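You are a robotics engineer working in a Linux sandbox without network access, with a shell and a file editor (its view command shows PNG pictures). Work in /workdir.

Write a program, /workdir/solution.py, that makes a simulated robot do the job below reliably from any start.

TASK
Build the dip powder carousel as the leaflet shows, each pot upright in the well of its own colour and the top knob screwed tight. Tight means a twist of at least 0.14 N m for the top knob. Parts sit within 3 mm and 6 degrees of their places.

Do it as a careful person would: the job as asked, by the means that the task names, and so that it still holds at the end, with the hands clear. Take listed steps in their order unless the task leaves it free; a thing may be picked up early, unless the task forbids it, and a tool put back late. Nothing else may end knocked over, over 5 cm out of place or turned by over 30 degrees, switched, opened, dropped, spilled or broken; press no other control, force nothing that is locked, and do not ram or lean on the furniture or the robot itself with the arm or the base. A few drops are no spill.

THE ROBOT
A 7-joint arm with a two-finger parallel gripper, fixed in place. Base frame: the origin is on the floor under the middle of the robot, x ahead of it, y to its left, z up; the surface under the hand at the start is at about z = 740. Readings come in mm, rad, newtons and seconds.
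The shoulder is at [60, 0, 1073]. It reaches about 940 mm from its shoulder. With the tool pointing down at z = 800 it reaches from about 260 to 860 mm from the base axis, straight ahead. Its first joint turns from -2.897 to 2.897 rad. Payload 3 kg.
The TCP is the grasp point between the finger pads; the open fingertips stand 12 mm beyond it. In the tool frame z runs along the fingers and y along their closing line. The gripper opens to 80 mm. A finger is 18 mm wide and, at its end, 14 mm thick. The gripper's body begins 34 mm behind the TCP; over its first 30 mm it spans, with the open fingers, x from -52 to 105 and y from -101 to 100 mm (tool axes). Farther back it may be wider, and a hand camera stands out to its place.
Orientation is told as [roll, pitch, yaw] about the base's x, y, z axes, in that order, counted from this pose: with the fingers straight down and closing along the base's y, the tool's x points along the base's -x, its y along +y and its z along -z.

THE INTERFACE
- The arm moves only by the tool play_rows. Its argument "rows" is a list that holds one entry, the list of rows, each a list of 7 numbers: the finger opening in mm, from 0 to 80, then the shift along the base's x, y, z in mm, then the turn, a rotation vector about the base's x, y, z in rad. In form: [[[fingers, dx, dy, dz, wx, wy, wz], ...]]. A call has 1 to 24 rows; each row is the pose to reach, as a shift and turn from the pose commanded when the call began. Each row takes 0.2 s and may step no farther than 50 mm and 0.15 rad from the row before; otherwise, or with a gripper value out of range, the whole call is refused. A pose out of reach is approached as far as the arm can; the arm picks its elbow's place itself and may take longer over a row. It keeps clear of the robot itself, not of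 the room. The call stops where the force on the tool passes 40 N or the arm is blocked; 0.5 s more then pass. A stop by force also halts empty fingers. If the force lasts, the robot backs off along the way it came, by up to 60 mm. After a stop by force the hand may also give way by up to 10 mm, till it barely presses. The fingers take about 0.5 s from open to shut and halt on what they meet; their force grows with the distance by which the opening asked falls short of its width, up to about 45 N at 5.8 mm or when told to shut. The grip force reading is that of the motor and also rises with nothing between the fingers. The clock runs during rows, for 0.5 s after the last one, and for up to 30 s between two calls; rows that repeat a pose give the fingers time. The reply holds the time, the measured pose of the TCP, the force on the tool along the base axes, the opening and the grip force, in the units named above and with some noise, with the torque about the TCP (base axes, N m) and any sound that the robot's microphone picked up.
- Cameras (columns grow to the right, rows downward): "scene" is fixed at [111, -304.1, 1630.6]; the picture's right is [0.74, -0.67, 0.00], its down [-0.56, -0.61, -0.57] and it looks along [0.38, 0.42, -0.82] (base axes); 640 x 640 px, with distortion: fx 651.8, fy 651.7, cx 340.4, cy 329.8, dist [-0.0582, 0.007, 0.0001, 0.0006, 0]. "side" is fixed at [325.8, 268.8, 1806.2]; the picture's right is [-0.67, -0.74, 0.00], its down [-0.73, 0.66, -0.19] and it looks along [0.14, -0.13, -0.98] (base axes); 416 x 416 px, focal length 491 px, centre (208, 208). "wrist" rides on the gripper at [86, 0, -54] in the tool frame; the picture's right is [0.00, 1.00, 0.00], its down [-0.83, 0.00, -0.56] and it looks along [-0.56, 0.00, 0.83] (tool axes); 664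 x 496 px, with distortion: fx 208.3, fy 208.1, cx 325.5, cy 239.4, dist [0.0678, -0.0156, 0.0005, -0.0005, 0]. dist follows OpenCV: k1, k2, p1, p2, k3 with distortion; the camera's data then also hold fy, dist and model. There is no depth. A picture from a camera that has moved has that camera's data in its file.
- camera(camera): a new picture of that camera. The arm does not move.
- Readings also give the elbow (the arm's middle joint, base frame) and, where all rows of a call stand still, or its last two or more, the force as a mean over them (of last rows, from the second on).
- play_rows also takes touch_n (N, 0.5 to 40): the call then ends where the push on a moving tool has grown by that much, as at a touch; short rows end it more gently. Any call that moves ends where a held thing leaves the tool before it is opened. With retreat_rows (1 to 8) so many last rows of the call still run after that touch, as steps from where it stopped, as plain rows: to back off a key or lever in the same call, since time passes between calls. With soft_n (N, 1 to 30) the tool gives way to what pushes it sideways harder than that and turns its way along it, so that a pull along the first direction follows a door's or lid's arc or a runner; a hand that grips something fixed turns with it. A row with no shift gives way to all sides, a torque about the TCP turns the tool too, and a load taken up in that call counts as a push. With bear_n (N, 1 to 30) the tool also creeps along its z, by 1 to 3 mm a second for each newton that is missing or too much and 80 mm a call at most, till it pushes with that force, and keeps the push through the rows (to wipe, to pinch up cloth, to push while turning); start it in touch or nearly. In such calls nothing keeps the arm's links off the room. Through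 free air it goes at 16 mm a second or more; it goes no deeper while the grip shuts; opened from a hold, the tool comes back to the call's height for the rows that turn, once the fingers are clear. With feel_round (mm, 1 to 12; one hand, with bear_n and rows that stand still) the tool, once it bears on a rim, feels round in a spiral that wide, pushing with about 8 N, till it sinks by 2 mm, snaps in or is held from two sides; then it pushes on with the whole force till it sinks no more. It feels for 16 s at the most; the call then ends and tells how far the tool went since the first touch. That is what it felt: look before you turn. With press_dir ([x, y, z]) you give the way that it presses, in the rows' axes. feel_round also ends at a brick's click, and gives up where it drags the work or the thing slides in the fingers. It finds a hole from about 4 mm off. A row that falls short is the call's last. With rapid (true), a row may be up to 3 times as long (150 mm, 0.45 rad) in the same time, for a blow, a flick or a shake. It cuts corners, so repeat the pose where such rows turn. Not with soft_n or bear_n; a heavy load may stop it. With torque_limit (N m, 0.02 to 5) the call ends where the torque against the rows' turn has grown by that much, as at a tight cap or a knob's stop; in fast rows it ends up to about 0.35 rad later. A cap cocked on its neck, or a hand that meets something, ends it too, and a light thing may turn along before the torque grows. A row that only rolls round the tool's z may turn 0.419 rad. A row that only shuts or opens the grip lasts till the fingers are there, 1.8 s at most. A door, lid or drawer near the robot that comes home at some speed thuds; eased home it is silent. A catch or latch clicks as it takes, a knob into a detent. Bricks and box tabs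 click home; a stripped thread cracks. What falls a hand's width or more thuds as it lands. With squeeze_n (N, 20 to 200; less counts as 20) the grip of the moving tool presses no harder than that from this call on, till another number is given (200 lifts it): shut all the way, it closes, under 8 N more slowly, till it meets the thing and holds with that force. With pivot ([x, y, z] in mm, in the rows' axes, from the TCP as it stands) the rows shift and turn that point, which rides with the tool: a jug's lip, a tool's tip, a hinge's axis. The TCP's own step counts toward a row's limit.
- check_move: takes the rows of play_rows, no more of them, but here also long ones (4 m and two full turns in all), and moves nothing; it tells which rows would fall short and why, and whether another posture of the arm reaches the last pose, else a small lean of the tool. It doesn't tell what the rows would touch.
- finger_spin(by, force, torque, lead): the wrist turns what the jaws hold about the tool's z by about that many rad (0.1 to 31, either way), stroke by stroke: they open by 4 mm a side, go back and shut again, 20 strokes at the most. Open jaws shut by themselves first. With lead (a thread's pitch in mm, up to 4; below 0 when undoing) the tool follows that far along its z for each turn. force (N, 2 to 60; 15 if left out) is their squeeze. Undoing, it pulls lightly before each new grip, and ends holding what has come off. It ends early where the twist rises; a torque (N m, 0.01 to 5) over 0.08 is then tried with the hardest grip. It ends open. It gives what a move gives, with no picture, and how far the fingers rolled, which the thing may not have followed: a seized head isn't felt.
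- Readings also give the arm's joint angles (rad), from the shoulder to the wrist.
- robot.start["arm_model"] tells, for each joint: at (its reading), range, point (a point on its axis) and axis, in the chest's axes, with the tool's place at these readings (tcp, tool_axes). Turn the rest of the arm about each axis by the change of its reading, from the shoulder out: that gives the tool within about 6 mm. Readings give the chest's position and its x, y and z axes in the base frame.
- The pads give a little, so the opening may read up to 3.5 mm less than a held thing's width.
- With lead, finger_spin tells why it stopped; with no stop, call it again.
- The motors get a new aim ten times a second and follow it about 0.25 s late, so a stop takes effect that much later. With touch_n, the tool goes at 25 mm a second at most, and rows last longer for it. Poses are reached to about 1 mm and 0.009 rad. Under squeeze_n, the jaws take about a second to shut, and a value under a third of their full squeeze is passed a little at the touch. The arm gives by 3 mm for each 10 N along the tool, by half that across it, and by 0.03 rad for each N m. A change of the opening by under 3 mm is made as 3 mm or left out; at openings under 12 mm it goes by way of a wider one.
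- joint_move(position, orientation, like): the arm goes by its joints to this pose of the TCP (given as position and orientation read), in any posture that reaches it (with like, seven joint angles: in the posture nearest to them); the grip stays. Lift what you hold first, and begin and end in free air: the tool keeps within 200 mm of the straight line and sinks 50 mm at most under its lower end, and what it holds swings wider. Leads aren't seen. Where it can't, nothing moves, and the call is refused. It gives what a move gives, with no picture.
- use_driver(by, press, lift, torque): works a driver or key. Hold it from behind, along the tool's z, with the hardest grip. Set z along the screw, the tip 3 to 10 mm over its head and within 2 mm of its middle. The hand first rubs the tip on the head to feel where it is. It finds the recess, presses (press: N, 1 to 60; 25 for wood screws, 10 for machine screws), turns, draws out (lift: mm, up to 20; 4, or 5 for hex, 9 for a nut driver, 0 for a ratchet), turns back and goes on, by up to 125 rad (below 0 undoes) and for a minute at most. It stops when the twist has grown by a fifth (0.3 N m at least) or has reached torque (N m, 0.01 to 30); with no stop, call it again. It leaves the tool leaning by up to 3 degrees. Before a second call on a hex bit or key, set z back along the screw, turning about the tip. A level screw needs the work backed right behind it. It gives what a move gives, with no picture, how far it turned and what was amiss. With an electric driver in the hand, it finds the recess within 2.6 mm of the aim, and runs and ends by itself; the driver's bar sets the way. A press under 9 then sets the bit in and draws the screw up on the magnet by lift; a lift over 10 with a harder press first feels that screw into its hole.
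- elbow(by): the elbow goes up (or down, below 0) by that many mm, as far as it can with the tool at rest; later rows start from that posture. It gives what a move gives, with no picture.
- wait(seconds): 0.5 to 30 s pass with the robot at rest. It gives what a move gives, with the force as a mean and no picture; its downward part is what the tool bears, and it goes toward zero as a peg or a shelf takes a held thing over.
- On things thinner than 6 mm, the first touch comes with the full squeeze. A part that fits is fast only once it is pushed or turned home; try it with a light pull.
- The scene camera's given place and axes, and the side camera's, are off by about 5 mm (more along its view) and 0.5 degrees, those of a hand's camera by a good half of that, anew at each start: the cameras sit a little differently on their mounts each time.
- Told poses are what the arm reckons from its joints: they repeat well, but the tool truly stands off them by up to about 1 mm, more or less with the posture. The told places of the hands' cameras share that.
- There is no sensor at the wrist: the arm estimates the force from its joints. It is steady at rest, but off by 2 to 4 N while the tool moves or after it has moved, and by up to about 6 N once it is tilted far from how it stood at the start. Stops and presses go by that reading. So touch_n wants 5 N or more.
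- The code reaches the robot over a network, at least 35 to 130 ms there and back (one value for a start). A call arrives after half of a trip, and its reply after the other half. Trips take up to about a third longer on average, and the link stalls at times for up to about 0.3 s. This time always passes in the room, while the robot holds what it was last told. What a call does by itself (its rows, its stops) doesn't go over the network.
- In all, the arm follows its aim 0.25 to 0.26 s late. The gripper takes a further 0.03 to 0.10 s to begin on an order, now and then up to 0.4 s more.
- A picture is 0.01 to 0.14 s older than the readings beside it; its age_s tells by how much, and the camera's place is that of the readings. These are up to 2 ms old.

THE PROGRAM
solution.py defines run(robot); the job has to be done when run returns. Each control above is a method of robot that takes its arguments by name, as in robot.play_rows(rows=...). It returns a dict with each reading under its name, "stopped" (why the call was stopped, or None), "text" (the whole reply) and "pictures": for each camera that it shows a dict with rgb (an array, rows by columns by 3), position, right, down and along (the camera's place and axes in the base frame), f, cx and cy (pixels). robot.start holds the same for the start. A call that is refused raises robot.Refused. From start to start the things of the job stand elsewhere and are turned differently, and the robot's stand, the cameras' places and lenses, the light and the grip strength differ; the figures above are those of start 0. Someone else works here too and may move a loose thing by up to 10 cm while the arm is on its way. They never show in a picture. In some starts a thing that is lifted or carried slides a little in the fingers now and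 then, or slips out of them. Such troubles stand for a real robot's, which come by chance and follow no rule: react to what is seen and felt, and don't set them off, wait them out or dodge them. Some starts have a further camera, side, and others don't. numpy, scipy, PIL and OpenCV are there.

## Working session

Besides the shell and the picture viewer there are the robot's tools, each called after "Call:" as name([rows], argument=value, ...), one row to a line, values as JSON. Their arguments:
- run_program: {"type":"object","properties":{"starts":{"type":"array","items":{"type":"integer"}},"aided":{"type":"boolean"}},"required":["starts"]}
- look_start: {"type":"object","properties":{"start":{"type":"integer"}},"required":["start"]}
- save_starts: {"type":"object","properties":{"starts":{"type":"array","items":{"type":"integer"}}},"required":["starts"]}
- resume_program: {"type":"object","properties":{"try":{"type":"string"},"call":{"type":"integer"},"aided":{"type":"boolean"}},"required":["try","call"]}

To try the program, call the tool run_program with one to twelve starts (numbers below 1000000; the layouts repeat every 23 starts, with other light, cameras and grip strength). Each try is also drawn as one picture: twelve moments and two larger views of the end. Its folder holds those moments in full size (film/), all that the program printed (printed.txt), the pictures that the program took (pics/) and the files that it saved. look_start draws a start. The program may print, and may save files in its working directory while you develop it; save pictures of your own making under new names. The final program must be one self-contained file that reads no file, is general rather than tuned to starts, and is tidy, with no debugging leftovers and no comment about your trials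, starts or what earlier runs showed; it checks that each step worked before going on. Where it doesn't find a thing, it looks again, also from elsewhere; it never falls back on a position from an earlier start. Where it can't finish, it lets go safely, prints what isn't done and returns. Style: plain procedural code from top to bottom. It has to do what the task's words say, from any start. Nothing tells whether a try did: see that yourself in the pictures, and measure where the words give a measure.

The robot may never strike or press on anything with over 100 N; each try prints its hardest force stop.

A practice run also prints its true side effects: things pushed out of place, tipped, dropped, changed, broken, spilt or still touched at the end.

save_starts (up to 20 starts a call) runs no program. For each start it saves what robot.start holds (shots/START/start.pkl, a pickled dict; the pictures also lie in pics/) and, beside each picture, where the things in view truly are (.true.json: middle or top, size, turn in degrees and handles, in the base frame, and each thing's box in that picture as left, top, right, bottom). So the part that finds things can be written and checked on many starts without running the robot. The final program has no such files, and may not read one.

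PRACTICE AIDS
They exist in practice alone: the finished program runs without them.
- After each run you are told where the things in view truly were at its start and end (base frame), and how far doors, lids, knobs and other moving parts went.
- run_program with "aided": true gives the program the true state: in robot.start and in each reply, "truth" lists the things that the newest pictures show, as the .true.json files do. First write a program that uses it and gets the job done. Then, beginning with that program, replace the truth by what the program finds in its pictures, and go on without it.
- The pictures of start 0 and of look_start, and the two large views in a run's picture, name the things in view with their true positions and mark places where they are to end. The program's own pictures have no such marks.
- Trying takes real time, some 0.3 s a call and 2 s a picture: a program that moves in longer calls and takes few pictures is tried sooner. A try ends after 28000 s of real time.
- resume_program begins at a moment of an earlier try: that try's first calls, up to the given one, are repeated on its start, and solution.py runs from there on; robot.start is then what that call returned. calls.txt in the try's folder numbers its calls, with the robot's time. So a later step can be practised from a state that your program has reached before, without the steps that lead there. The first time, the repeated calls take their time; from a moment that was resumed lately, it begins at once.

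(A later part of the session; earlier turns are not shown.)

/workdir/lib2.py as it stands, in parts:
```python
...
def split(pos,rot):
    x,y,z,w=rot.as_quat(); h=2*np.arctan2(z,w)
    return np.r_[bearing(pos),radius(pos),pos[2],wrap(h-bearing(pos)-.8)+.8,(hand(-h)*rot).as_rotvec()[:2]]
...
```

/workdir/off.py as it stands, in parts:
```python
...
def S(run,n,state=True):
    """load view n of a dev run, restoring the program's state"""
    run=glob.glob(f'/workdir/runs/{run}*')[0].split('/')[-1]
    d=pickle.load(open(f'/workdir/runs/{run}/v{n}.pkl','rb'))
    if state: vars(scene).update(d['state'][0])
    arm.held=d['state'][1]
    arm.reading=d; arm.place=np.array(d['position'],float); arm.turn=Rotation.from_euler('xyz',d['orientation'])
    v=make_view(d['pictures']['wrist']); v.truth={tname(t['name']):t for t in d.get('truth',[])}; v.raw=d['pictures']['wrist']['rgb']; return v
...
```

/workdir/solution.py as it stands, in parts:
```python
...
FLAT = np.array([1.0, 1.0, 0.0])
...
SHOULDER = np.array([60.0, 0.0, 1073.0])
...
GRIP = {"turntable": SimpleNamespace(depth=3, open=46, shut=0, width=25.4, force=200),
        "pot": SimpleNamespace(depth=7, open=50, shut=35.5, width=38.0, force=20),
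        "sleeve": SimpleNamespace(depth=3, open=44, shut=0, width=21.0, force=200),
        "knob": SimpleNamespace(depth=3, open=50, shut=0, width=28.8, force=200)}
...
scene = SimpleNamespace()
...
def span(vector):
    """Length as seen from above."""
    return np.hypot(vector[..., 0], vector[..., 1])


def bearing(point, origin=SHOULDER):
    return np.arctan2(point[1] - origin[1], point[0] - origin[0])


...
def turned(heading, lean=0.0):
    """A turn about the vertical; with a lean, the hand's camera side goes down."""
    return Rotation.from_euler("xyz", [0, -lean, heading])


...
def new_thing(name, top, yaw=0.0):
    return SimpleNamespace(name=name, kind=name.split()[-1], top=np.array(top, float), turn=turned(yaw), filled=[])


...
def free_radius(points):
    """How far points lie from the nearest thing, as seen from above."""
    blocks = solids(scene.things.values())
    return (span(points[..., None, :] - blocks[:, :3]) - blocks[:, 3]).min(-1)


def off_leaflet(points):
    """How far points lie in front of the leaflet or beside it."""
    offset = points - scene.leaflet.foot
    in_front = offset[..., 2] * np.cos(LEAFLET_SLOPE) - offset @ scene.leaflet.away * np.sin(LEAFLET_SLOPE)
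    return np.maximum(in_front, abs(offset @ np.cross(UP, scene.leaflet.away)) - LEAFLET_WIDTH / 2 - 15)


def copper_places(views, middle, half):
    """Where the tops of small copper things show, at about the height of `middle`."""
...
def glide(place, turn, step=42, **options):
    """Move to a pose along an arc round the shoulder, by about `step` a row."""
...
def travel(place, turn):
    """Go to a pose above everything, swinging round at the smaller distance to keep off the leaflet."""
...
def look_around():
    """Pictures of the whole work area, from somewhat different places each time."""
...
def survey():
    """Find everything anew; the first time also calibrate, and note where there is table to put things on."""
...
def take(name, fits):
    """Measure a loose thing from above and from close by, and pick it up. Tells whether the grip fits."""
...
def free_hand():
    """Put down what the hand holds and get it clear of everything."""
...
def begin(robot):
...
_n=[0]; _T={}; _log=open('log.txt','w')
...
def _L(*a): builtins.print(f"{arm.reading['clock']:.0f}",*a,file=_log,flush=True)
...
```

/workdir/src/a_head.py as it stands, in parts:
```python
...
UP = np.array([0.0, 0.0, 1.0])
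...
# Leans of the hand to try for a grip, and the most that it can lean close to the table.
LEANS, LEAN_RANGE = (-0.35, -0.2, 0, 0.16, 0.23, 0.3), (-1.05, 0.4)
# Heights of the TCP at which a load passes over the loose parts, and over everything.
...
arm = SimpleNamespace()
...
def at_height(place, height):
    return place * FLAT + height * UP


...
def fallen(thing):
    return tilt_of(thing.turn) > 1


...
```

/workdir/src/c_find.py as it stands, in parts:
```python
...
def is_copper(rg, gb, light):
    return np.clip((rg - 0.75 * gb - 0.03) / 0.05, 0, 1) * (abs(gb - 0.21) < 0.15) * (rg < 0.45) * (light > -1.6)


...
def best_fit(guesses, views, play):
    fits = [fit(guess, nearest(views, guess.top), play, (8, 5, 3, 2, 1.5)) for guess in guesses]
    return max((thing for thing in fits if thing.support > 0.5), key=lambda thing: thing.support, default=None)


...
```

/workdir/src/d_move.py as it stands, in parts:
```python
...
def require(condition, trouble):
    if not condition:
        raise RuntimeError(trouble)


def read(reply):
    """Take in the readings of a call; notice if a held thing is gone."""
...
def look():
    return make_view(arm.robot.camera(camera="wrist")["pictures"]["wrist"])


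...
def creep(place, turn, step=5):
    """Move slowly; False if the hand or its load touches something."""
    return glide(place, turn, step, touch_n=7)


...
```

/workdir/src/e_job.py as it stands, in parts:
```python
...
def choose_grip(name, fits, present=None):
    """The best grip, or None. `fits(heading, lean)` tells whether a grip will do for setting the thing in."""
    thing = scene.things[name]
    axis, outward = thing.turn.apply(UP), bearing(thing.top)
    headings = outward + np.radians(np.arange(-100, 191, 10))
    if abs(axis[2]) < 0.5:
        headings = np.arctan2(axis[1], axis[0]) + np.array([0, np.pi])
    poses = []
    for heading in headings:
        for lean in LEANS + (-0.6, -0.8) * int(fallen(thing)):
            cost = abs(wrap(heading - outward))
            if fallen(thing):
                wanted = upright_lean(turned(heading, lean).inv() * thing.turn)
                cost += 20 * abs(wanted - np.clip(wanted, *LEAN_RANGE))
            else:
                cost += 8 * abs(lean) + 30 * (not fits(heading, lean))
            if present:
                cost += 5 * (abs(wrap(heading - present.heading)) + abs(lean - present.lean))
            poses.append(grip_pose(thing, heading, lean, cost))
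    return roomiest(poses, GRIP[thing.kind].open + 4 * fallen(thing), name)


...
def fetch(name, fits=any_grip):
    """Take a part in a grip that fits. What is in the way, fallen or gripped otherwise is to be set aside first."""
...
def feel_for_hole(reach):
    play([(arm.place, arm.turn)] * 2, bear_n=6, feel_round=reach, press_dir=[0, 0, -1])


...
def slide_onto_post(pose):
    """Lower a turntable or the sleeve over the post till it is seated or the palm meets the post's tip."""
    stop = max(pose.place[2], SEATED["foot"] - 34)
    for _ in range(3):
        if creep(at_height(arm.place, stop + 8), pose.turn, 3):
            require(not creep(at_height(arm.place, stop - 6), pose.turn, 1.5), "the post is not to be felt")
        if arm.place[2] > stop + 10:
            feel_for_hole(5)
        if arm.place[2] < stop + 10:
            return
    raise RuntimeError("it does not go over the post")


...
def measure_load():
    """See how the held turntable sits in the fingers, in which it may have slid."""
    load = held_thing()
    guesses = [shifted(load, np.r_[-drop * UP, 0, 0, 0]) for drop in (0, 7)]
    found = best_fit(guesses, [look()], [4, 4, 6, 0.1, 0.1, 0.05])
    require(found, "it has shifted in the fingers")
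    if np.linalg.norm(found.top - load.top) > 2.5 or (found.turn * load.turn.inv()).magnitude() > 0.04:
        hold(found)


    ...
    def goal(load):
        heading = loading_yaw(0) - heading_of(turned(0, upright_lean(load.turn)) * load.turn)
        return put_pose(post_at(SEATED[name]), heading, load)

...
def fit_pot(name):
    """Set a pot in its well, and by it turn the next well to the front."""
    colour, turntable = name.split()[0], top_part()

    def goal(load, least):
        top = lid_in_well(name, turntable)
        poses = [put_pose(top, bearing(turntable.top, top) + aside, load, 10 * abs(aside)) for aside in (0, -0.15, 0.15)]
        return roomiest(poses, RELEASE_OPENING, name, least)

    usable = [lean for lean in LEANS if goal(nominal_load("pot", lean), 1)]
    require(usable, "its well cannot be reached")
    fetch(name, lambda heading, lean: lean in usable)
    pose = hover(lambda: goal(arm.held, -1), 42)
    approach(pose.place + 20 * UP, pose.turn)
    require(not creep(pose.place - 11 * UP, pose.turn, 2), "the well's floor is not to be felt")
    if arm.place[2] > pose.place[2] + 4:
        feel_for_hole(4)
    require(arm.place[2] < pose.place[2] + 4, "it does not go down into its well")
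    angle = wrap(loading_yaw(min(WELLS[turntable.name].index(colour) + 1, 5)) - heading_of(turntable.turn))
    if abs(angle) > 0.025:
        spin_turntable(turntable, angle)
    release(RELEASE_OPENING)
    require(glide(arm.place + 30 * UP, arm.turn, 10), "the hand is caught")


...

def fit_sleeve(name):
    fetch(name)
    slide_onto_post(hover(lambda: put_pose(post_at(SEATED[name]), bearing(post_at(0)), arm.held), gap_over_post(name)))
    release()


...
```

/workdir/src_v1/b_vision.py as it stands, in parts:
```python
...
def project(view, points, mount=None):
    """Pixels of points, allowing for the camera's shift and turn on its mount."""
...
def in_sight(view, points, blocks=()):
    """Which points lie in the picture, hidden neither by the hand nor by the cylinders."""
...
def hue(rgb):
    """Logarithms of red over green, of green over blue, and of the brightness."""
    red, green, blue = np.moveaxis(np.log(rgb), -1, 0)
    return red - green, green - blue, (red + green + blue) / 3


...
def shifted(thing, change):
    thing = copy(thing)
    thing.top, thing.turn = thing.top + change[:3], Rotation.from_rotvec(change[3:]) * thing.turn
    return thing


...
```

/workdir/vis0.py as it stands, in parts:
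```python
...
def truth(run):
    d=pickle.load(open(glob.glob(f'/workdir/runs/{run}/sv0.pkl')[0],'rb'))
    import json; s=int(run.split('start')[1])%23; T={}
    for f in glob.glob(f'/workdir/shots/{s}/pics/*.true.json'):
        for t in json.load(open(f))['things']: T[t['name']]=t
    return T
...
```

View /workdir/tmp/a.png

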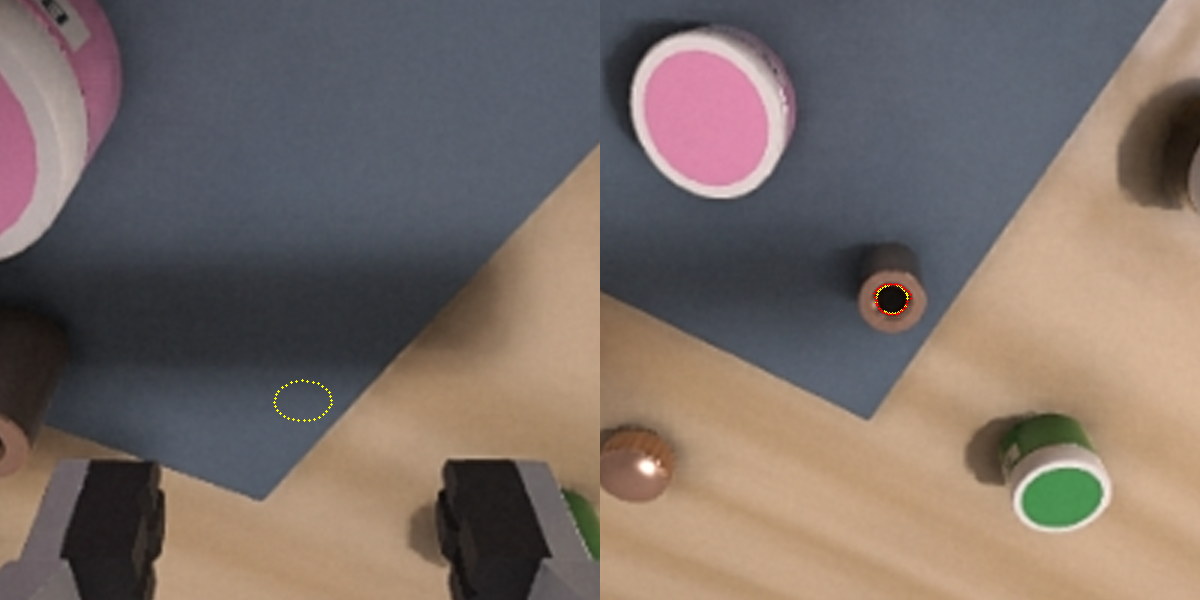

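```bash
cd /workdir && python - <<'E'
p='src/a_head.py'; s=open(p).read()
s=s.replace("LEANS, LEAN_RANGE = (-0.35, -0.2, 0, 0.16, 0.23, 0.3), (-1.05, 0.4)","LEANS, LEAN_RANGE = (-0.8, -0.65, -0.5, -0.35, -0.2, 0, 0.16, 0.23, 0.3, 0.4), (-1.05, 0.4)")
open(p,'w').write(s)
p='src/e_job.py'; s=open(p).read()
s=s.replace("for lean in LEANS + (-0.6, -0.8) * int(fallen(thing)):","for lean in LEANS:")
s=s.replace('''    for _ in range(3):
        if creep(at_height(arm.place, stop + 8), pose.turn, 3):
            require(not creep(at_height(arm.place, stop - 6), pose.turn, 1.5), "the post is not to be felt")
        if arm.place[2] > stop + 10:
            feel_for_hole(5)
''','''    for attempt in range(6):
        if attempt % 3 == 2:
            feel_for_hole(5)
        elif creep(at_height(arm.place, stop + 8), pose.turn, 3):
            require(not creep(at_height(arm.place, stop - 6), pose.turn, 1.5), "the post is not to be felt")
''')
s=s.replace('''    guesses = [shifted(load, np.r_[-drop * UP, 0, 0, 0]) for drop in (0, 7)]
    found = best_fit(guesses, [look()], [4, 4, 6, 0.1, 0.1, 0.05])''','''    guesses = [shifted(load, np.r_[-drop * UP, yaw * UP]) for drop in (0, 7) for yaw in (0, -0.1, 0.1)]
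    found = best_fit(guesses, [look()], [4, 4, 6, 0.1, 0.1, 0.08])''')
s=s.replace('''def fit_sleeve(name):
    fetch(name)''','''def fit_sleeve(name):
    fetch(name, lambda heading, lean: abs(lean) < 0.38)''')
s=s.replace("usable = [lean for lean in LEANS if goal(","usable = [lean for lean in LEANS if abs(lean) < 0.38 and goal(")
open(p,'w').write(s)
E
cat exp_drop.py; cat mk.sh; grep -h -B3 'left the tool' runs/01[78]*/log.txt runs/02*/log.txt | grep -v '^--' | cut -c1-110; grep -h HELD runs/02*/log.txt | awk '{print}' | grep -v 'tilt 0 w' | cut -c1-120
```

```text
def run(robot):
    begin(robot); survey()
    rng=np.random.default_rng(int(abs(scene.things['foot'].top[0]*10)))
    fit_turntable('white turntable')
    names=['sleeve','knob']+[f'{c} pot' for c in COLOURS]
    for i,name in enumerate(names+names[:2]):
        try:
            if name not in scene.things: continue
            take(name,(0,),lambda h,l:True)
            H=(915,822)[int(rng.random()<.5)]
            a=arm.place.copy(); b=at_height(scene.things['foot'].top+57*unit(front_angle()),H); a=at_height(a,H)
            L=span(b-a); u=(b-a)/L
            s=rng.uniform(50,max(60,L-(130 if H<900 else 0)))
            if H<900 and L<190: H=a[2]=915
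            glide(a,arm.turn,20)
            n=int(s/40)+1
            arm.held=None
            rows=[[35.5 if 'pot' in name else 0,*(u*s*k/n),0,0,0] for k in range(1,n+1)]+[[55,*(u*(s+40)),0,0,0]]+[[55,*(u*(s+45)),0,0,0]]*6
            rows[-8][0]=55
            read(robot.play_rows(rows=[np.array(rows).tolist()])); arm.opening=60
            spot=a+u*s; near=min((span(t.top-spot)-SIZE[t.kind][0],t.name) for t in scene.things.values())
            travel(at_height(spot-40*unit(bearing(spot)),1000),turned(bearing(spot))); look()
            t=_T.get(name)
            _L('DROP',name,'H',H,'near %.0f %s'%near,'->',t and (np.array(t['centre'])-spot*FLAT,t['tilt']),[(k,x['tilt']) for k,x in _T.items() if x['tilt']>25 and k!=name and k!='leaflet'])
            for k,x in _T.items():
                if 'pot' in k or k in('sleeve','knob'):
                    scene.things[k]=new_thing(k,np.array(x['centre'])+UP*(SIZE[k.split()[-1]][1]/2-(1 if k=='knob' else 0)))
        except Exception as e:
            _L('EXC',name,repr(e))
            try: free_hand()
            except Exception: arm.held=None
    for v in range(2): look_around()
cat src/[a-e]_*.py dev.py > solution.py
313    grip twist 0 lean 0.1 q [ 0.3  0.5  0.1  2.4 -0.2  0.1  0.2]
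315    width 38.2 14.1
317 HELD green pot [515.2 190.2 778.8] err [ 0.4 -0.  -7.2] tilt 0 w 37.8
321 stop [478.0, 413.3, 915.1] [-0.6, -0.4, 1.1] 36.0 0.0 stopped in row 7: the held thing left the tool; the 
763    grey pot err [ 0.7  1.  -0.3] tilt 0 0 yaw  sup 0.85
763    grip twist 0 lean 0 q [ 0.4  0.5  0.   2.4 -0.   0.3  0. ]
765    width 38.5 17.8
770 stop [449.3, 303.2, 914.9] [0.4, -0.8, 1.1] 35.8 0.1 stopped in row 4: the held thing left the tool; the c
876 look 100 [507.1 146.  792. ] 
881    grip twist 56 lean 0 q [-0.1  0.5  0.3  2.4 -0.5  0.3 -0.6]
883    width 28.6 30.0
884 stop [505.8, 146.0, 832.4] [-1.0, 0.0, -2.0] 0.0 21.1 stopped in row 4: the held thing left the tool; the 
322    grip twist 0 lean 0.1 q [ 0.3  0.8  0.4  1.8 -0.5  0.5  0.3]
324    width 38.6 12.0
326 HELD yellow pot [586.  392.7 779.9] err [ 0.7  1.1 -1.2] tilt 0 w 38.6
328 stop [585.6, 392.3, 914.5] [-0.2, 0.6, -1.2] 35.3 0.1 stopped in row 8: the held thing left the tool; the 
122    grip twist 0 lean 0 q [ 0.7  0.4 -0.2  2.6  0.4  0.2 -0.3]
124    width 25.9 23.6
126 HELD white turntable [459.7 164.9 780.7] err [ 1.3 -0.4  0.1] tilt 0 w 25.9
128 stop [459.8, 165.1, 915.3] [0.1, -0.1, -0.9] 0.0 19.0 stopped in row 8: the held thing left the tool; the 
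448 HELD orange pot [160.2 390.  785.1] err [-0.4  0.1 -0.6] tilt 0 w 38.9
450 ## orange pot: there is no room to set it in
450 > set_aside
459 stop [416.1, 164.6, 824.0] [0.2, -0.7, 1.3] 36.0 0.0 stopped in row 19: the held thing left the tool; the 
484 HELD red pot [275.2 595.1 785.9] err [-1.8 -0.8 -0.1] tilt 0 w 38.2
484    width 38.2 14.7
484 > carry
485 stop [275.8, 594.9, 834.2] [0.3, 0.2, 0.8] 35.5 0.0 stopped in row 4: the held thing left the tool; the co
714 HELD beige pot [ 80.8 471.2 785.2] err [-0.9 -0.3 -0. ] tilt 0 w 38.6
714    width 38.6 14.5
714 > carry
715 stop [80.6, 471.0, 833.9] [-1.8, -0.1, 1.0] 35.6 0.2 stopped in row 5: the held thing left the tool; the c
219 HELD blue pot [292.4 521.9 785.6] err [-0.5 -0.6 -0.4] tilt 0 w 38.5
219    width 38.5 15.5
219 > carry
224 stop [296.9, 384.5, 833.9] [0.0, 1.5, 0.4] 36.0 0.0 stopped in row 15: the held thing left the tool; the c
734 HELD grey pot [237.5 720.7 782.1] err [-1.3 -0.2 -0.4] tilt 12 w 38.5
741 HELD grey pot [435.8 495.8 893.7] err [-0.   0.2  0.2] tilt 1 w 38.5
683 HELD grey pot [403.3 449.  778.4] err [-0.2  0.2 -0.3] tilt 1 w 38.5
831 HELD white pot [357.  376.2 783.7] err [ 1.8  1.6 -1.1] tilt 17 w 39.2
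837 HELD white pot [476.1 386.2 893.8] err [ 1.   0.6 -0.9] tilt 4 w 39.0
346 HELD green pot [102.3 541.8 785. ] err [-0.4  0.2 -0. ] tilt 1 w 38.9
547 HELD orange pot [230.6 459.5 783.1] err [-0.7 -1.5 -0.5] tilt 14 w 38.6
553 HELD orange pot [406.8 496.7 834.3] err [-0.1 -0.7 -0.4] tilt 1 w 38.6
```

```bash
cd /workdir && cat > exp_drop2.py <<'E'
def run(robot):
    begin(robot); survey()
    rng=np.random.default_rng(int(abs(scene.things['foot'].top[0]*10)))
    ims=[]
    for name in ['sleeve','knob']*5:
        try:
            if name not in scene.things: continue
            take(name,any_grip)
            H=(880,834,834)[rng.integers(3)]
            home=scene.__dict__.setdefault('home',{}).setdefault(name,arm.place.copy())
            a=at_height(arm.place,H); glide(a,arm.turn,20)
            # toward a free spot near by
            cand=[home+rng.normal(size=3)*60*FLAT for _ in range(200)]
            b=max((c for c in cand if span(c-a)>40 and span(c-SHOULDER)<720 and off_leaflet(c)>130 and c@scene.leaflet.away>scene.front+60),key=lambda c:min(free_radius(c),60))
            u=(at_height(b,H)-a); L=span(u); u/=L; n=int(L/28)+1; moving=rng.random()<.6
            arm.held=None; w=GRIP[name].width+6
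            rows=[[0,*(u*L*k/n),0,0,0] for k in range(1,n+1)]
            if moving: rows[-1][0]=w; rows+=[[w,*(u*(L+28)),0,0,0]]*5
            else: rows+=[rows[-1]]*2+[[w,*(u*L),0,0,0]]*5
            read(robot.play_rows(rows=[np.array(rows).tolist()])); arm.opening=60
            travel(at_height(b,915),turned(bearing(b))); v=look()
            t=_T.get(name)
            _L('DROP',name,'v',_n[0],'H',H,'moving',moving,'free %.0f'%free_radius(b),'->',t and (np.array(t['centre'])-b*FLAT,t['tilt']))
            if name=='sleeve':
                if t and t['tilt']<20: scene.things[name]=new_thing(name,np.array(t['centre'])+14*UP)
            else:
                for p in copper_places([v],at_height(b,765),150):
                    if 'sleeve' not in _T or span(p-np.array(_T['sleeve']['centre']))>25: scene.things[name]=new_thing(name,at_height(p,765)); break
        except Exception as e:
            _L('EXC',name,repr(e))
            try: free_hand()
            except Exception: arm.held=None
    look_around()
E
sh mk.sh; cat exp_drop2.py >> solution.py
```

```text
(no output)
```

Call:
run_program(starts=[0,1,4,6,7,10], aided=true)

```text
start 0: the program ran to its end; ended at 294 s after 178 calls; force stops 0; side effects: none; picture: runs/022_start0/film.png
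truly, at the start (base frame, mm): carousel foot middle [535.0, 54.0, 802.0], turned -79.0 degrees; red powder pot middle [464.0, 275.0, 763.0], turned -90.0 degrees; orange powder pot middle [340.0, 211.0, 763.0], turned -90.0 degrees; yellow powder pot middle [526.0, 339.0, 763.0], turned -90.0 degrees; green powder pot middle [326.0, 430.0, 757.0], turned -1.0 degrees; blue powder pot middle [532.0, 171.0, 762.0], turned -1.0 degrees; purple powder pot middle [402.0, 275.0, 763.0], turned -90.0 degrees; white turntable middle [398.0, -166.0, 756.0], turned -85.0 degrees; white powder pot middle [402.0, 211.0, 763.0], turned -90.0 degrees; pink powder pot middle [526.0, 275.0, 763.0], turned -90.0 degrees; beige powder pot middle [340.0, 275.0, 763.0], turned -90.0 degrees; brown powder pot middle [464.0, 211.0, 763.0], turned -90.0 degrees; grey powder pot middle [518.0, 408.0, 757.0], turned -92.0 degrees; black powder pot middle [426.0, 387.0, 760.0], turned 148.0 degrees; teal turntable middle [585.0, -155.0, 756.0], turned -90.0 degrees; spacer sleeve middle [648.0, 229.0, 754.0], turned 51.0 degrees
truly, at the end (base frame, mm): carousel foot middle [535.0, 54.0, 802.0], turned -79.0 degrees; red powder pot middle [464.0, 275.0, 763.0], turned -90.0 degrees; orange powder pot middle [340.0, 211.0, 763.0], turned -90.0 degrees; yellow powder pot middle [526.0, 339.0, 763.0], turned -90.0 degrees; green powder pot middle [326.0, 430.0, 757.0], turned -1.0 degrees; blue powder pot middle [532.0, 171.0, 762.0], turned -1.0 degrees; purple powder pot middle [402.0, 275.0, 763.0], turned -90.0 degrees; white turntable middle [398.0, -166.0, 756.0], turned -85.0 degrees; white powder pot middle [402.0, 211.0, 763.0], turned -90.0 degrees; pink powder pot middle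 [526.0, 275.0, 763.0], turned -90.0 degrees; beige powder pot middle [340.0, 275.0, 763.0], turned -90.0 degrees; brown powder pot middle [464.0, 211.0, 763.0], turned -90.0 degrees; grey powder pot middle [518.0, 408.0, 757.0], turned -92.0 degrees; black powder pot middle [426.0, 387.0, 760.0], turned 148.0 degrees; teal turntable middle [585.0, -155.0, 756.0], turned -90.0 degrees; spacer sleeve middle [688.0, 547.0, 751.0], turned -82.0 degrees

start 1: the program ran to its end; ended at 287 s after 180 calls; force stops 0; side effects: none; picture: runs/022_start1/film.png
truly, at the start (base frame, mm): carousel foot middle [560.0, 465.0, 802.0], turned -123.0 degrees; red powder pot middle [293.0, 576.0, 763.0], turned 113.0 degrees; orange powder pot middle [268.0, 425.0, 763.0], turned -45.0 degrees; yellow powder pot middle [148.0, 627.0, 757.0], turned -146.0 degrees; green powder pot middle [177.0, 515.0, 763.0], turned -45.0 degrees; blue powder pot middle [434.0, 547.0, 763.0], turned 122.0 degrees; purple powder pot middle [267.0, 514.0, 763.0], turned -45.0 degrees; white turntable middle [531.0, 235.0, 756.0], turned -46.0 degrees; white powder pot middle [347.0, 438.0, 761.0], turned -159.0 degrees; pink powder pot middle [354.0, 602.0, 763.0], turned -45.0 degrees; beige powder pot middle [223.0, 470.0, 763.0], turned -45.0 degrees; brown powder pot middle [339.0, 529.0, 763.0], turned -81.0 degrees; grey powder pot middle [205.0, 700.0, 757.0], turned 33.0 degrees; black powder pot middle [243.0, 615.0, 763.0], turned 51.0 degrees; teal turntable middle [702.0, 322.0, 756.0], turned -45.0 degrees; spacer sleeve middle [333.0, 706.0, 760.0], turned -139.0 degrees
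truly, at the end (base frame, mm): carousel foot middle [560.0, 465.0, 802.0], turned -123.0 degrees; red powder pot middle [293.0, 576.0, 763.0], turned 113.0 degrees; orange powder pot middle [268.0, 425.0, 763.0], turned -45.0 degrees; yellow powder pot middle [148.0, 627.0, 757.0], turned -146.0 degrees; green powder pot middle [177.0, 515.0, 763.0], turned -45.0 degrees; blue powder pot middle [434.0, 547.0, 763.0], turned 122.0 degrees; purple powder pot middle [267.0, 514.0, 763.0], turned -45.0 degrees; white turntable middle [531.0, 235.0, 756.0], turned -46.0 degrees; white powder pot middle [347.0, 438.0, 761.0], turned -159.0 degrees; pink powder pot middle [354.0, 602.0, 763.0], turned -45.0 degrees; beige powder pot middle [223.0, 470.0, 763.0], turned -45.0 degrees; brown powder pot middle [339.0, 529.0, 763.0], turned -81.0 degrees; grey powder pot middle [193.0, 704.0, 757.0], turned 34.0 degrees; black powder pot middle [236.0, 607.0, 763.0], turned 50.0 degrees; teal turntable middle [702.0, 322.0, 756.0], turned -45.0 degrees; spacer sleeve middle [294.0, 719.0, 751.0], turned -128.0 degrees

start 4: the program ran to its end; ended at 286 s after 175 calls; force stops 0; side effects: none; picture: runs/022_start4/film.png
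truly, at the start (base frame, mm): carousel foot middle [516.0, -9.0, 802.0], turned -173.0 degrees; red powder pot middle [464.0, 225.0, 763.0], turned -90.0 degrees; orange powder pot middle [344.0, 128.0, 763.0], turned 95.0 degrees; yellow powder pot middle [586.0, 394.0, 757.0], turned 74.0 degrees; green powder pot middle [402.0, 296.0, 763.0], turned -58.0 degrees; blue powder pot middle [526.0, 161.0, 763.0], turned -90.0 degrees; purple powder pot middle [402.0, 225.0, 763.0], turned -90.0 degrees; white turntable middle [392.0, -197.0, 756.0], turned -83.0 degrees; white powder pot middle [402.0, 161.0, 763.0], turned -90.0 degrees; pink powder pot middle [526.0, 225.0, 763.0], turned -90.0 degrees; beige powder pot middle [330.0, 187.0, 763.0], turned 177.0 degrees; brown powder pot middle [464.0, 161.0, 763.0], turned -90.0 degrees; grey powder pot middle [349.0, 381.0, 757.0], turned -80.0 degrees; black powder pot middle [464.0, 289.0, 763.0], turned -90.0 degrees; teal turntable middle [585.0, -205.0, 756.0], turned -90.0 degrees; spacer sleeve middle [600.0, 239.0, 760.0], turned 79.0 degrees
truly, at the end (base frame, mm):

start 6: the program ran to its end; ended at 293 s after 176 calls; force stops 0; side effects: none; picture: runs/022_start6/film.png
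truly, at the start (base frame, mm): carousel foot middle [380.0, 522.0, 802.0], turned -60.0 degrees; red powder pot middle [204.0, 664.0, 763.0], turned -45.0 degrees; orange powder pot middle [193.0, 494.0, 760.0], turned -21.0 degrees; yellow powder pot middle [16.0, 713.0, 757.0], turned -120.0 degrees; green powder pot middle [176.0, 839.0, 757.0], turned -149.0 degrees; blue powder pot middle [293.0, 663.0, 763.0], turned -45.0 degrees; purple powder pot middle [161.0, 620.0, 763.0], turned -45.0 degrees; white turntable middle [439.0, 319.0, 756.0], turned -45.0 degrees; white powder pot middle [206.0, 575.0, 763.0], turned -45.0 degrees; pink powder pot middle [248.0, 708.0, 763.0], turned -45.0 degrees; beige powder pot middle [117.0, 576.0, 763.0], turned -45.0 degrees; brown powder pot middle [250.0, 619.0, 763.0], turned -45.0 degrees; grey powder pot middle [115.0, 665.0, 763.0], turned -45.0 degrees; black powder pot middle [145.0, 755.0, 761.0], turned 4.0 degrees; teal turntable middle [596.0, 428.0, 756.0], turned -51.0 degrees; spacer sleeve middle [226.0, 756.0, 760.0], turned -135.0 degrees
truly, at the end (base frame, mm): carousel foot middle [380.0, 522.0, 802.0], turned -60.0 degrees; red powder pot middle [204.0, 664.0, 763.0], turned -45.0 degrees; orange powder pot middle [193.0, 494.0, 760.0], turned -21.0 degrees; yellow powder pot middle [16.0, 713.0, 757.0], turned -120.0 degrees; green powder pot middle [176.0, 839.0, 757.0], turned -149.0 degrees; blue powder pot middle [293.0, 663.0, 763.0], turned -45.0 degrees; purple powder pot middle [161.0, 620.0, 763.0], turned -45.0 degrees; white turntable middle [439.0, 319.0, 756.0], turned -45.0 degrees; white powder pot middle [206.0, 575.0, 763.0], turned -45.0 degrees; pink powder pot middle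 [248.0, 708.0, 763.0], turned -45.0 degrees; beige powder pot middle [117.0, 576.0, 763.0], turned -45.0 degrees; brown powder pot middle [250.0, 619.0, 763.0], turned -45.0 degrees; grey powder pot middle [115.0, 665.0, 763.0], turned -45.0 degrees; black powder pot middle [145.0, 755.0, 761.0], turned 4.0 degrees; teal turntable middle [596.0, 428.0, 756.0], turned -51.0 degrees; spacer sleeve middle [-11.0, 819.0, 751.0], turned -129.0 degrees

start 7: the program ran to its end; ended at 284 s after 167 calls; force stops 0; side effects: none; picture: runs/022_start7/film.png
truly, at the start (base frame, mm): carousel foot middle [456.0, 413.0, 802.0], turned -56.0 degrees; red powder pot middle [275.0, 523.0, 763.0], turned -45.0 degrees; orange powder pot middle [233.0, 390.0, 763.0], turned -45.0 degrees; yellow powder pot middle [268.0, 651.0, 763.0], turned -180.0 degrees; green powder pot middle [150.0, 641.0, 757.0], turned -77.0 degrees; blue powder pot middle [364.0, 521.0, 763.0], turned -45.0 degrees; purple powder pot middle [231.0, 479.0, 763.0], turned -45.0 degrees; white turntable middle [544.0, 154.0, 756.0], turned -40.0 degrees; white powder pot middle [276.0, 433.0, 763.0], turned -45.0 degrees; pink powder pot middle [319.0, 566.0, 763.0], turned -45.0 degrees; beige powder pot middle [171.0, 434.0, 763.0], turned -93.0 degrees; brown powder pot middle [320.0, 477.0, 763.0], turned -45.0 degrees; grey powder pot middle [186.0, 524.0, 763.0], turned -45.0 degrees; black powder pot middle [230.0, 568.0, 763.0], turned -45.0 degrees; teal turntable middle [658.0, 309.0, 756.0], turned -47.0 degrees; spacer sleeve middle [442.0, 627.0, 754.0], turned -130.0 degrees
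truly, at the end (base frame, mm): carousel foot middle [456.0, 413.0, 802.0], turned -56.0 degrees; red powder pot middle [275.0, 523.0, 763.0], turned -45.0 degrees; orange powder pot middle [233.0, 390.0, 763.0], turned -45.0 degrees; yellow powder pot middle [268.0, 651.0, 763.0], turned -180.0 degrees; green powder pot middle [150.0, 641.0, 757.0], turned -77.0 degrees; blue powder pot middle [364.0, 521.0, 763.0], turned -45.0 degrees; purple powder pot middle [231.0, 479.0, 763.0], turned -45.0 degrees; white turntable middle [544.0, 154.0, 756.0], turned -40.0 degrees; white powder pot middle [276.0, 433.0, 763.0], turned -45.0 degrees; pink powder pot middle [319.0, 566.0, 763.0], turned -45.0 degrees; beige powder pot middle [171.0, 434.0, 763.0], turned -93.0 degrees; brown powder pot middle [320.0, 477.0, 763.0], turned -45.0 degrees; grey powder pot middle [186.0, 524.0, 763.0], turned -45.0 degrees; black powder pot middle [230.0, 568.0, 763.0], turned -45.0 degrees; teal turntable middle [658.0, 309.0, 756.0], turned -47.0 degrees; spacer sleeve middle [349.0, 580.0, 760.0], turned -130.0 degrees

start 10: the program ran to its end; ended at 380 s after 226 calls; force stops 0; side effects: none; picture: runs/022_start10/film.png
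truly, at the start (base frame, mm): carousel foot middle [555.0, 59.0, 802.0], turned -117.0 degrees; red powder pot middle [514.0, 275.0, 763.0], turned -90.0 degrees; orange powder pot middle [390.0, 211.0, 763.0], turned -90.0 degrees; yellow powder pot middle [622.0, 420.0, 757.0], turned -156.0 degrees; green powder pot middle [409.0, 371.0, 763.0], turned 64.0 degrees; blue powder pot middle [576.0, 211.0, 763.0], turned -90.0 degrees; purple powder pot middle [452.0, 275.0, 763.0], turned -90.0 degrees; white turntable middle [440.0, -135.0, 756.0], turned -90.0 degrees; white powder pot middle [452.0, 211.0, 763.0], turned -90.0 degrees; pink powder pot middle [576.0, 275.0, 763.0], turned -90.0 degrees; beige powder pot middle [390.0, 275.0, 763.0], turned -90.0 degrees; brown powder pot middle [514.0, 211.0, 763.0], turned -90.0 degrees; grey powder pot middle [404.0, 448.0, 757.0], turned -2.0 degrees; black powder pot middle [514.0, 339.0, 763.0], turned -90.0 degrees; teal turntable middle [635.0, -139.0, 756.0], turned -87.0 degrees; spacer sleeve middle [700.0, 261.0, 754.0], turned 170.0 degrees
truly, at the end (base frame, mm): carousel foot middle [555.0, 59.0, 802.0], turned -117.0 degrees; red powder pot middle [514.0, 275.0, 763.0], turned -90.0 degrees; orange powder pot middle [390.0, 211.0, 763.0], turned -90.0 degrees; yellow powder pot middle [622.0, 420.0, 757.0], turned -156.0 degrees; green powder pot middle [409.0, 371.0, 763.0], turned 65.0 degrees; blue powder pot middle [576.0, 211.0, 763.0], turned -90.0 degrees; purple powder pot middle [452.0, 275.0, 763.0], turned -90.0 degrees; white turntable middle [440.0, -135.0, 756.0], turned -90.0 degrees; white powder pot middle [452.0, 211.0, 763.0], turned -90.0 degrees; pink powder pot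 middle [576.0, 274.0, 763.0], turned -90.0 degrees; beige powder pot middle [390.0, 275.0, 763.0], turned -90.0 degrees; brown powder pot middle [514.0, 211.0, 763.0], turned -90.0 degrees; grey powder pot middle [404.0, 448.0, 757.0], turned -2.0 degrees; black powder pot middle [514.0, 339.0, 763.0], turned -90.0 degrees; teal turntable middle [635.0, -139.0, 756.0], turned -87.0 degrees; spacer sleeve middle [557.0, 331.0, 757.0], turned -27.0 degrees
```

```bash
cd /workdir && for r in runs/022_*; do echo $r; grep -E 'DROP|EXC' $r/log.txt | cut -c1-130; done; cat > t18.py <<'E'
from off import *
from PIL import Image, ImageDraw
ims=[]
for r in sorted(glob.glob('runs/022_*')):
    for l in open(r+'/log.txt'):
        if 'DROP knob' in l:
            n=int(l.split()[4]); v=S(r[5:],n)
            ps=[p for p in copper_places([v],at_height(v.tcp,762),150) if 'sleeve' not in v.truth or span(p-np.array(v.truth['sleeve']['centre']))>25]
            c=project(v,ps[0] if ps else at_height(v.tcp,760)); h=30 if ps else 150
            im=Image.fromarray(v.raw).crop((int(c[0]-h),int(c[1]-h),int(c[0]+h),int(c[1]+h))).resize((180,180),Image.BICUBIC)
            ImageDraw.Draw(im).text((2,2),f'{r[14:]} v{n}',fill='yellow'); ims.append(im)
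W=Image.new('RGB',(180*7,180*((len(ims)+6)//7)))
for i,im in enumerate(ims): W.paste(im,(180*(i%7),180*(i//7)))
W.save('tmp/a.png')
E
python t18.py
```

```text
runs/022_start0
133 DROP sleeve v 17 H 834 moving True free 62 -> (array([ 83.8, 326.2, 751. ]), 90)
162 DROP knob v 20 H 834 moving True free 97 -> None
190 DROP knob v 23 H 834 moving True free 62 -> None
218 DROP knob v 26 H 880 moving False free 89 -> None
243 DROP knob v 29 H 834 moving False free 68 -> None
272 DROP knob v 32 H 834 moving True free 97 -> None
runs/022_start1
127 DROP sleeve v 17 H 880 moving True free 61 -> (array([ -1.5,  22.6, 751. ]), 90)
153 DROP knob v 20 H 834 moving True free 53 -> None
180 DROP knob v 23 H 880 moving False free 55 -> None
207 DROP knob v 26 H 880 moving False free 49 -> None
233 DROP knob v 29 H 834 moving True free 51 -> None
259 DROP knob v 32 H 880 moving False free 58 -> None
runs/022_start10
123 DROP sleeve v 17 H 834 moving True free 56 -> (array([ 21. , -13.4, 760. ]), 0)
150 DROP knob v 20 H 880 moving True free 37 -> None
179 DROP sleeve v 23 H 880 moving False free 49 -> (array([ -1.2,  -5.1, 754. ]), 0)
207 DROP knob v 26 H 834 moving True free 33 -> None
238 DROP sleeve v 29 H 880 moving True free 40 -> (array([ -1.3, -15.1, 760. ]), 0)
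263 DROP knob v 32 H 834 moving False free 67 -> None
296 DROP sleeve v 35 H 880 moving True free 54 -> (array([-29.2, -22.4, 757. ]), 90)
326 DROP knob v 38 H 834 moving True free 56 -> None
357 DROP knob v 41 H 834 moving True free 46 -> None
runs/022_start4
121 DROP sleeve v 17 H 834 moving False free 119 -> None
150 DROP knob v 20 H 880 moving True free 86 -> None
177 DROP knob v 23 H 880 moving True free 98 -> None
206 DROP knob v 26 H 834 moving True free 73 -> None
235 DROP knob v 29 H 834 moving True free 69 -> None
265 DROP knob v 32 H 834 moving True free 82 -> None
runs/022_start6
128 DROP sleeve v 17 H 834 moving True free 30 -> (array([-99.6, 111.1, 751. ]), 90)
161 DROP knob v 20 H 834 moving False free 47 -> None
192 DROP knob v 23 H 834 moving False free 42 -> None
214 EXC knob RuntimeError('the fingers did not get hold of it')
240 EXC knob RuntimeError('the fingers did not get hold of it')
261 EXC knob RuntimeError('the fingers did not get hold of it')
runs/022_start7
122 DROP sleeve v 17 H 880 moving True free 32 -> (array([ 16.2,   0.8, 760. ]), 0)
153 DROP knob v 20 H 834 moving True free 26 -> None
181 DROP sleeve v 23 H 834 moving True free 20 -> (array([-11.1,  15.3, 760. ]), 0)
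192 EXC knob RuntimeError('it is not where it was')
209 EXC sleeve RuntimeError('something is in the way')
214 EXC knob RuntimeError('it is not where it was')
230 EXC sleeve RuntimeError('something is in the way')
235 EXC knob RuntimeError('it is not where it was')
253 EXC sleeve RuntimeError('something is in the way')
258 EXC knob RuntimeError('it is not where it was')
```

View /workdir/tmp/a.png

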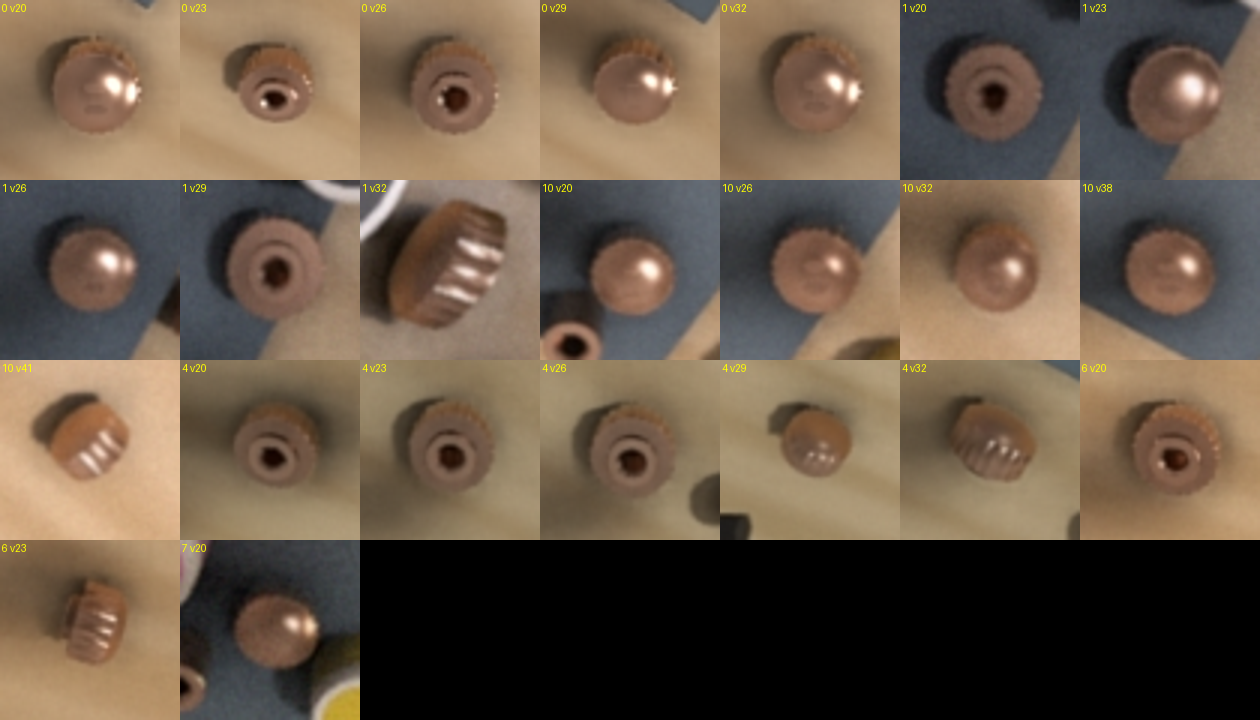

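```bash
cd /workdir && cat > t18.py <<'E'
from off import *
from PIL import Image, ImageDraw
ims=[]
def add(v,p,lab,mm=32):
    c=project(v,p); h=max(12,np.linalg.norm(project(v,p+mm*v.axes[0])-c))
    box=(int(c[0]-h),int(c[1]-h),int(c[0]+h),int(c[1]+h))
    im=Image.fromarray(v.raw).crop(box).resize((150,150),Image.BICUBIC)
    m=Image.fromarray((255*is_copper(*hue(np.maximum(v.rgb,.02)))).astype(np.uint8)).crop(box).resize((150,150),Image.BICUBIC)
    ImageDraw.Draw(im).text((2,2),lab,fill='yellow'); ims.append((im,m))
for r in ('022_start0','022_start1','022_start6','022_start10'):
    N=len(glob.glob(f'runs/{r}/v*.pkl')); c=[]
    for n in range(17,N+1):
        v=S(r,n); t=v.truth.get('sleeve')
        if t and t['tilt']>60 and in_sight(v,np.array(t['centre'])): c.append((np.linalg.norm(v.eye-t['centre']),n))
    for d,n in sorted(c)[:4]:
        v=S(r,n); add(v,np.array(v.truth['sleeve']['centre']),f'{r[9:]} v{n} {d:.0f}')
for r,ns in (('022_start4',(21,22,30,31)),('022_start6',(21,22,24,25))):
    for n in ns:
        v=S(r,n); add(v,scene.things['knob'].top-10*UP,f'{r[9:]} v{n}')
W=Image.new('RGB',(150*8,300*((len(ims)+7)//8)))
for i,(im,m) in enumerate(ims): W.paste(im,(150*(i%8),300*(i//8))); W.paste(m,(150*(i%8),300*(i//8)+150))
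W.save('tmp/a.png')
E
python t18.py
```

```text
(no output)
```

View /workdir/tmp/a.png

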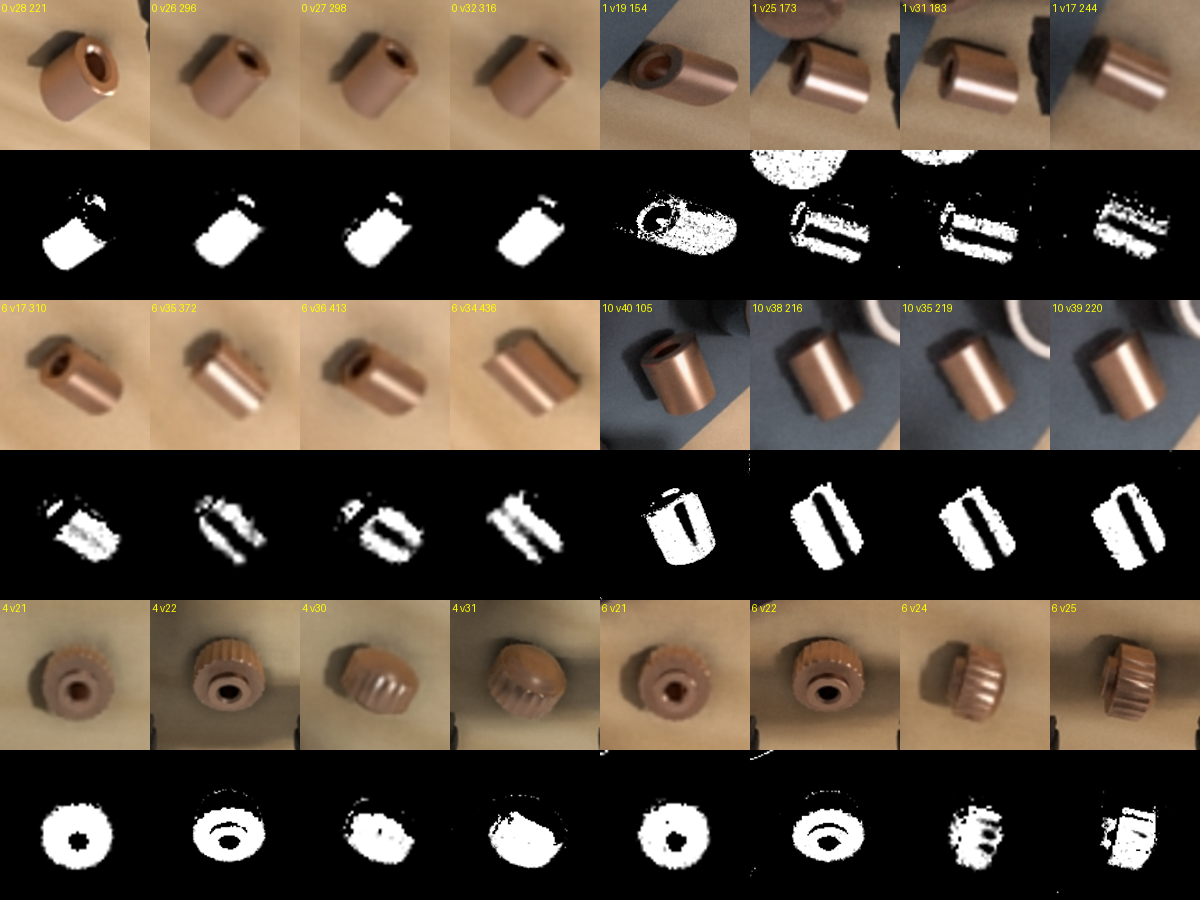

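```bash
cd /workdir && sed -i 's/m=Image.fromarray((255\*is_copper(\*hue(np.maximum(v.rgb,.02)))).astype(np.uint8))/rg,gb,li=hue(np.maximum(v.rgb,.02)); m=Image.fromarray((255*np.clip((rg-.3*gb)\/.3,0,1)).astype(np.uint8))/' t18.py && python t18.py
```

```text
(no output)
```

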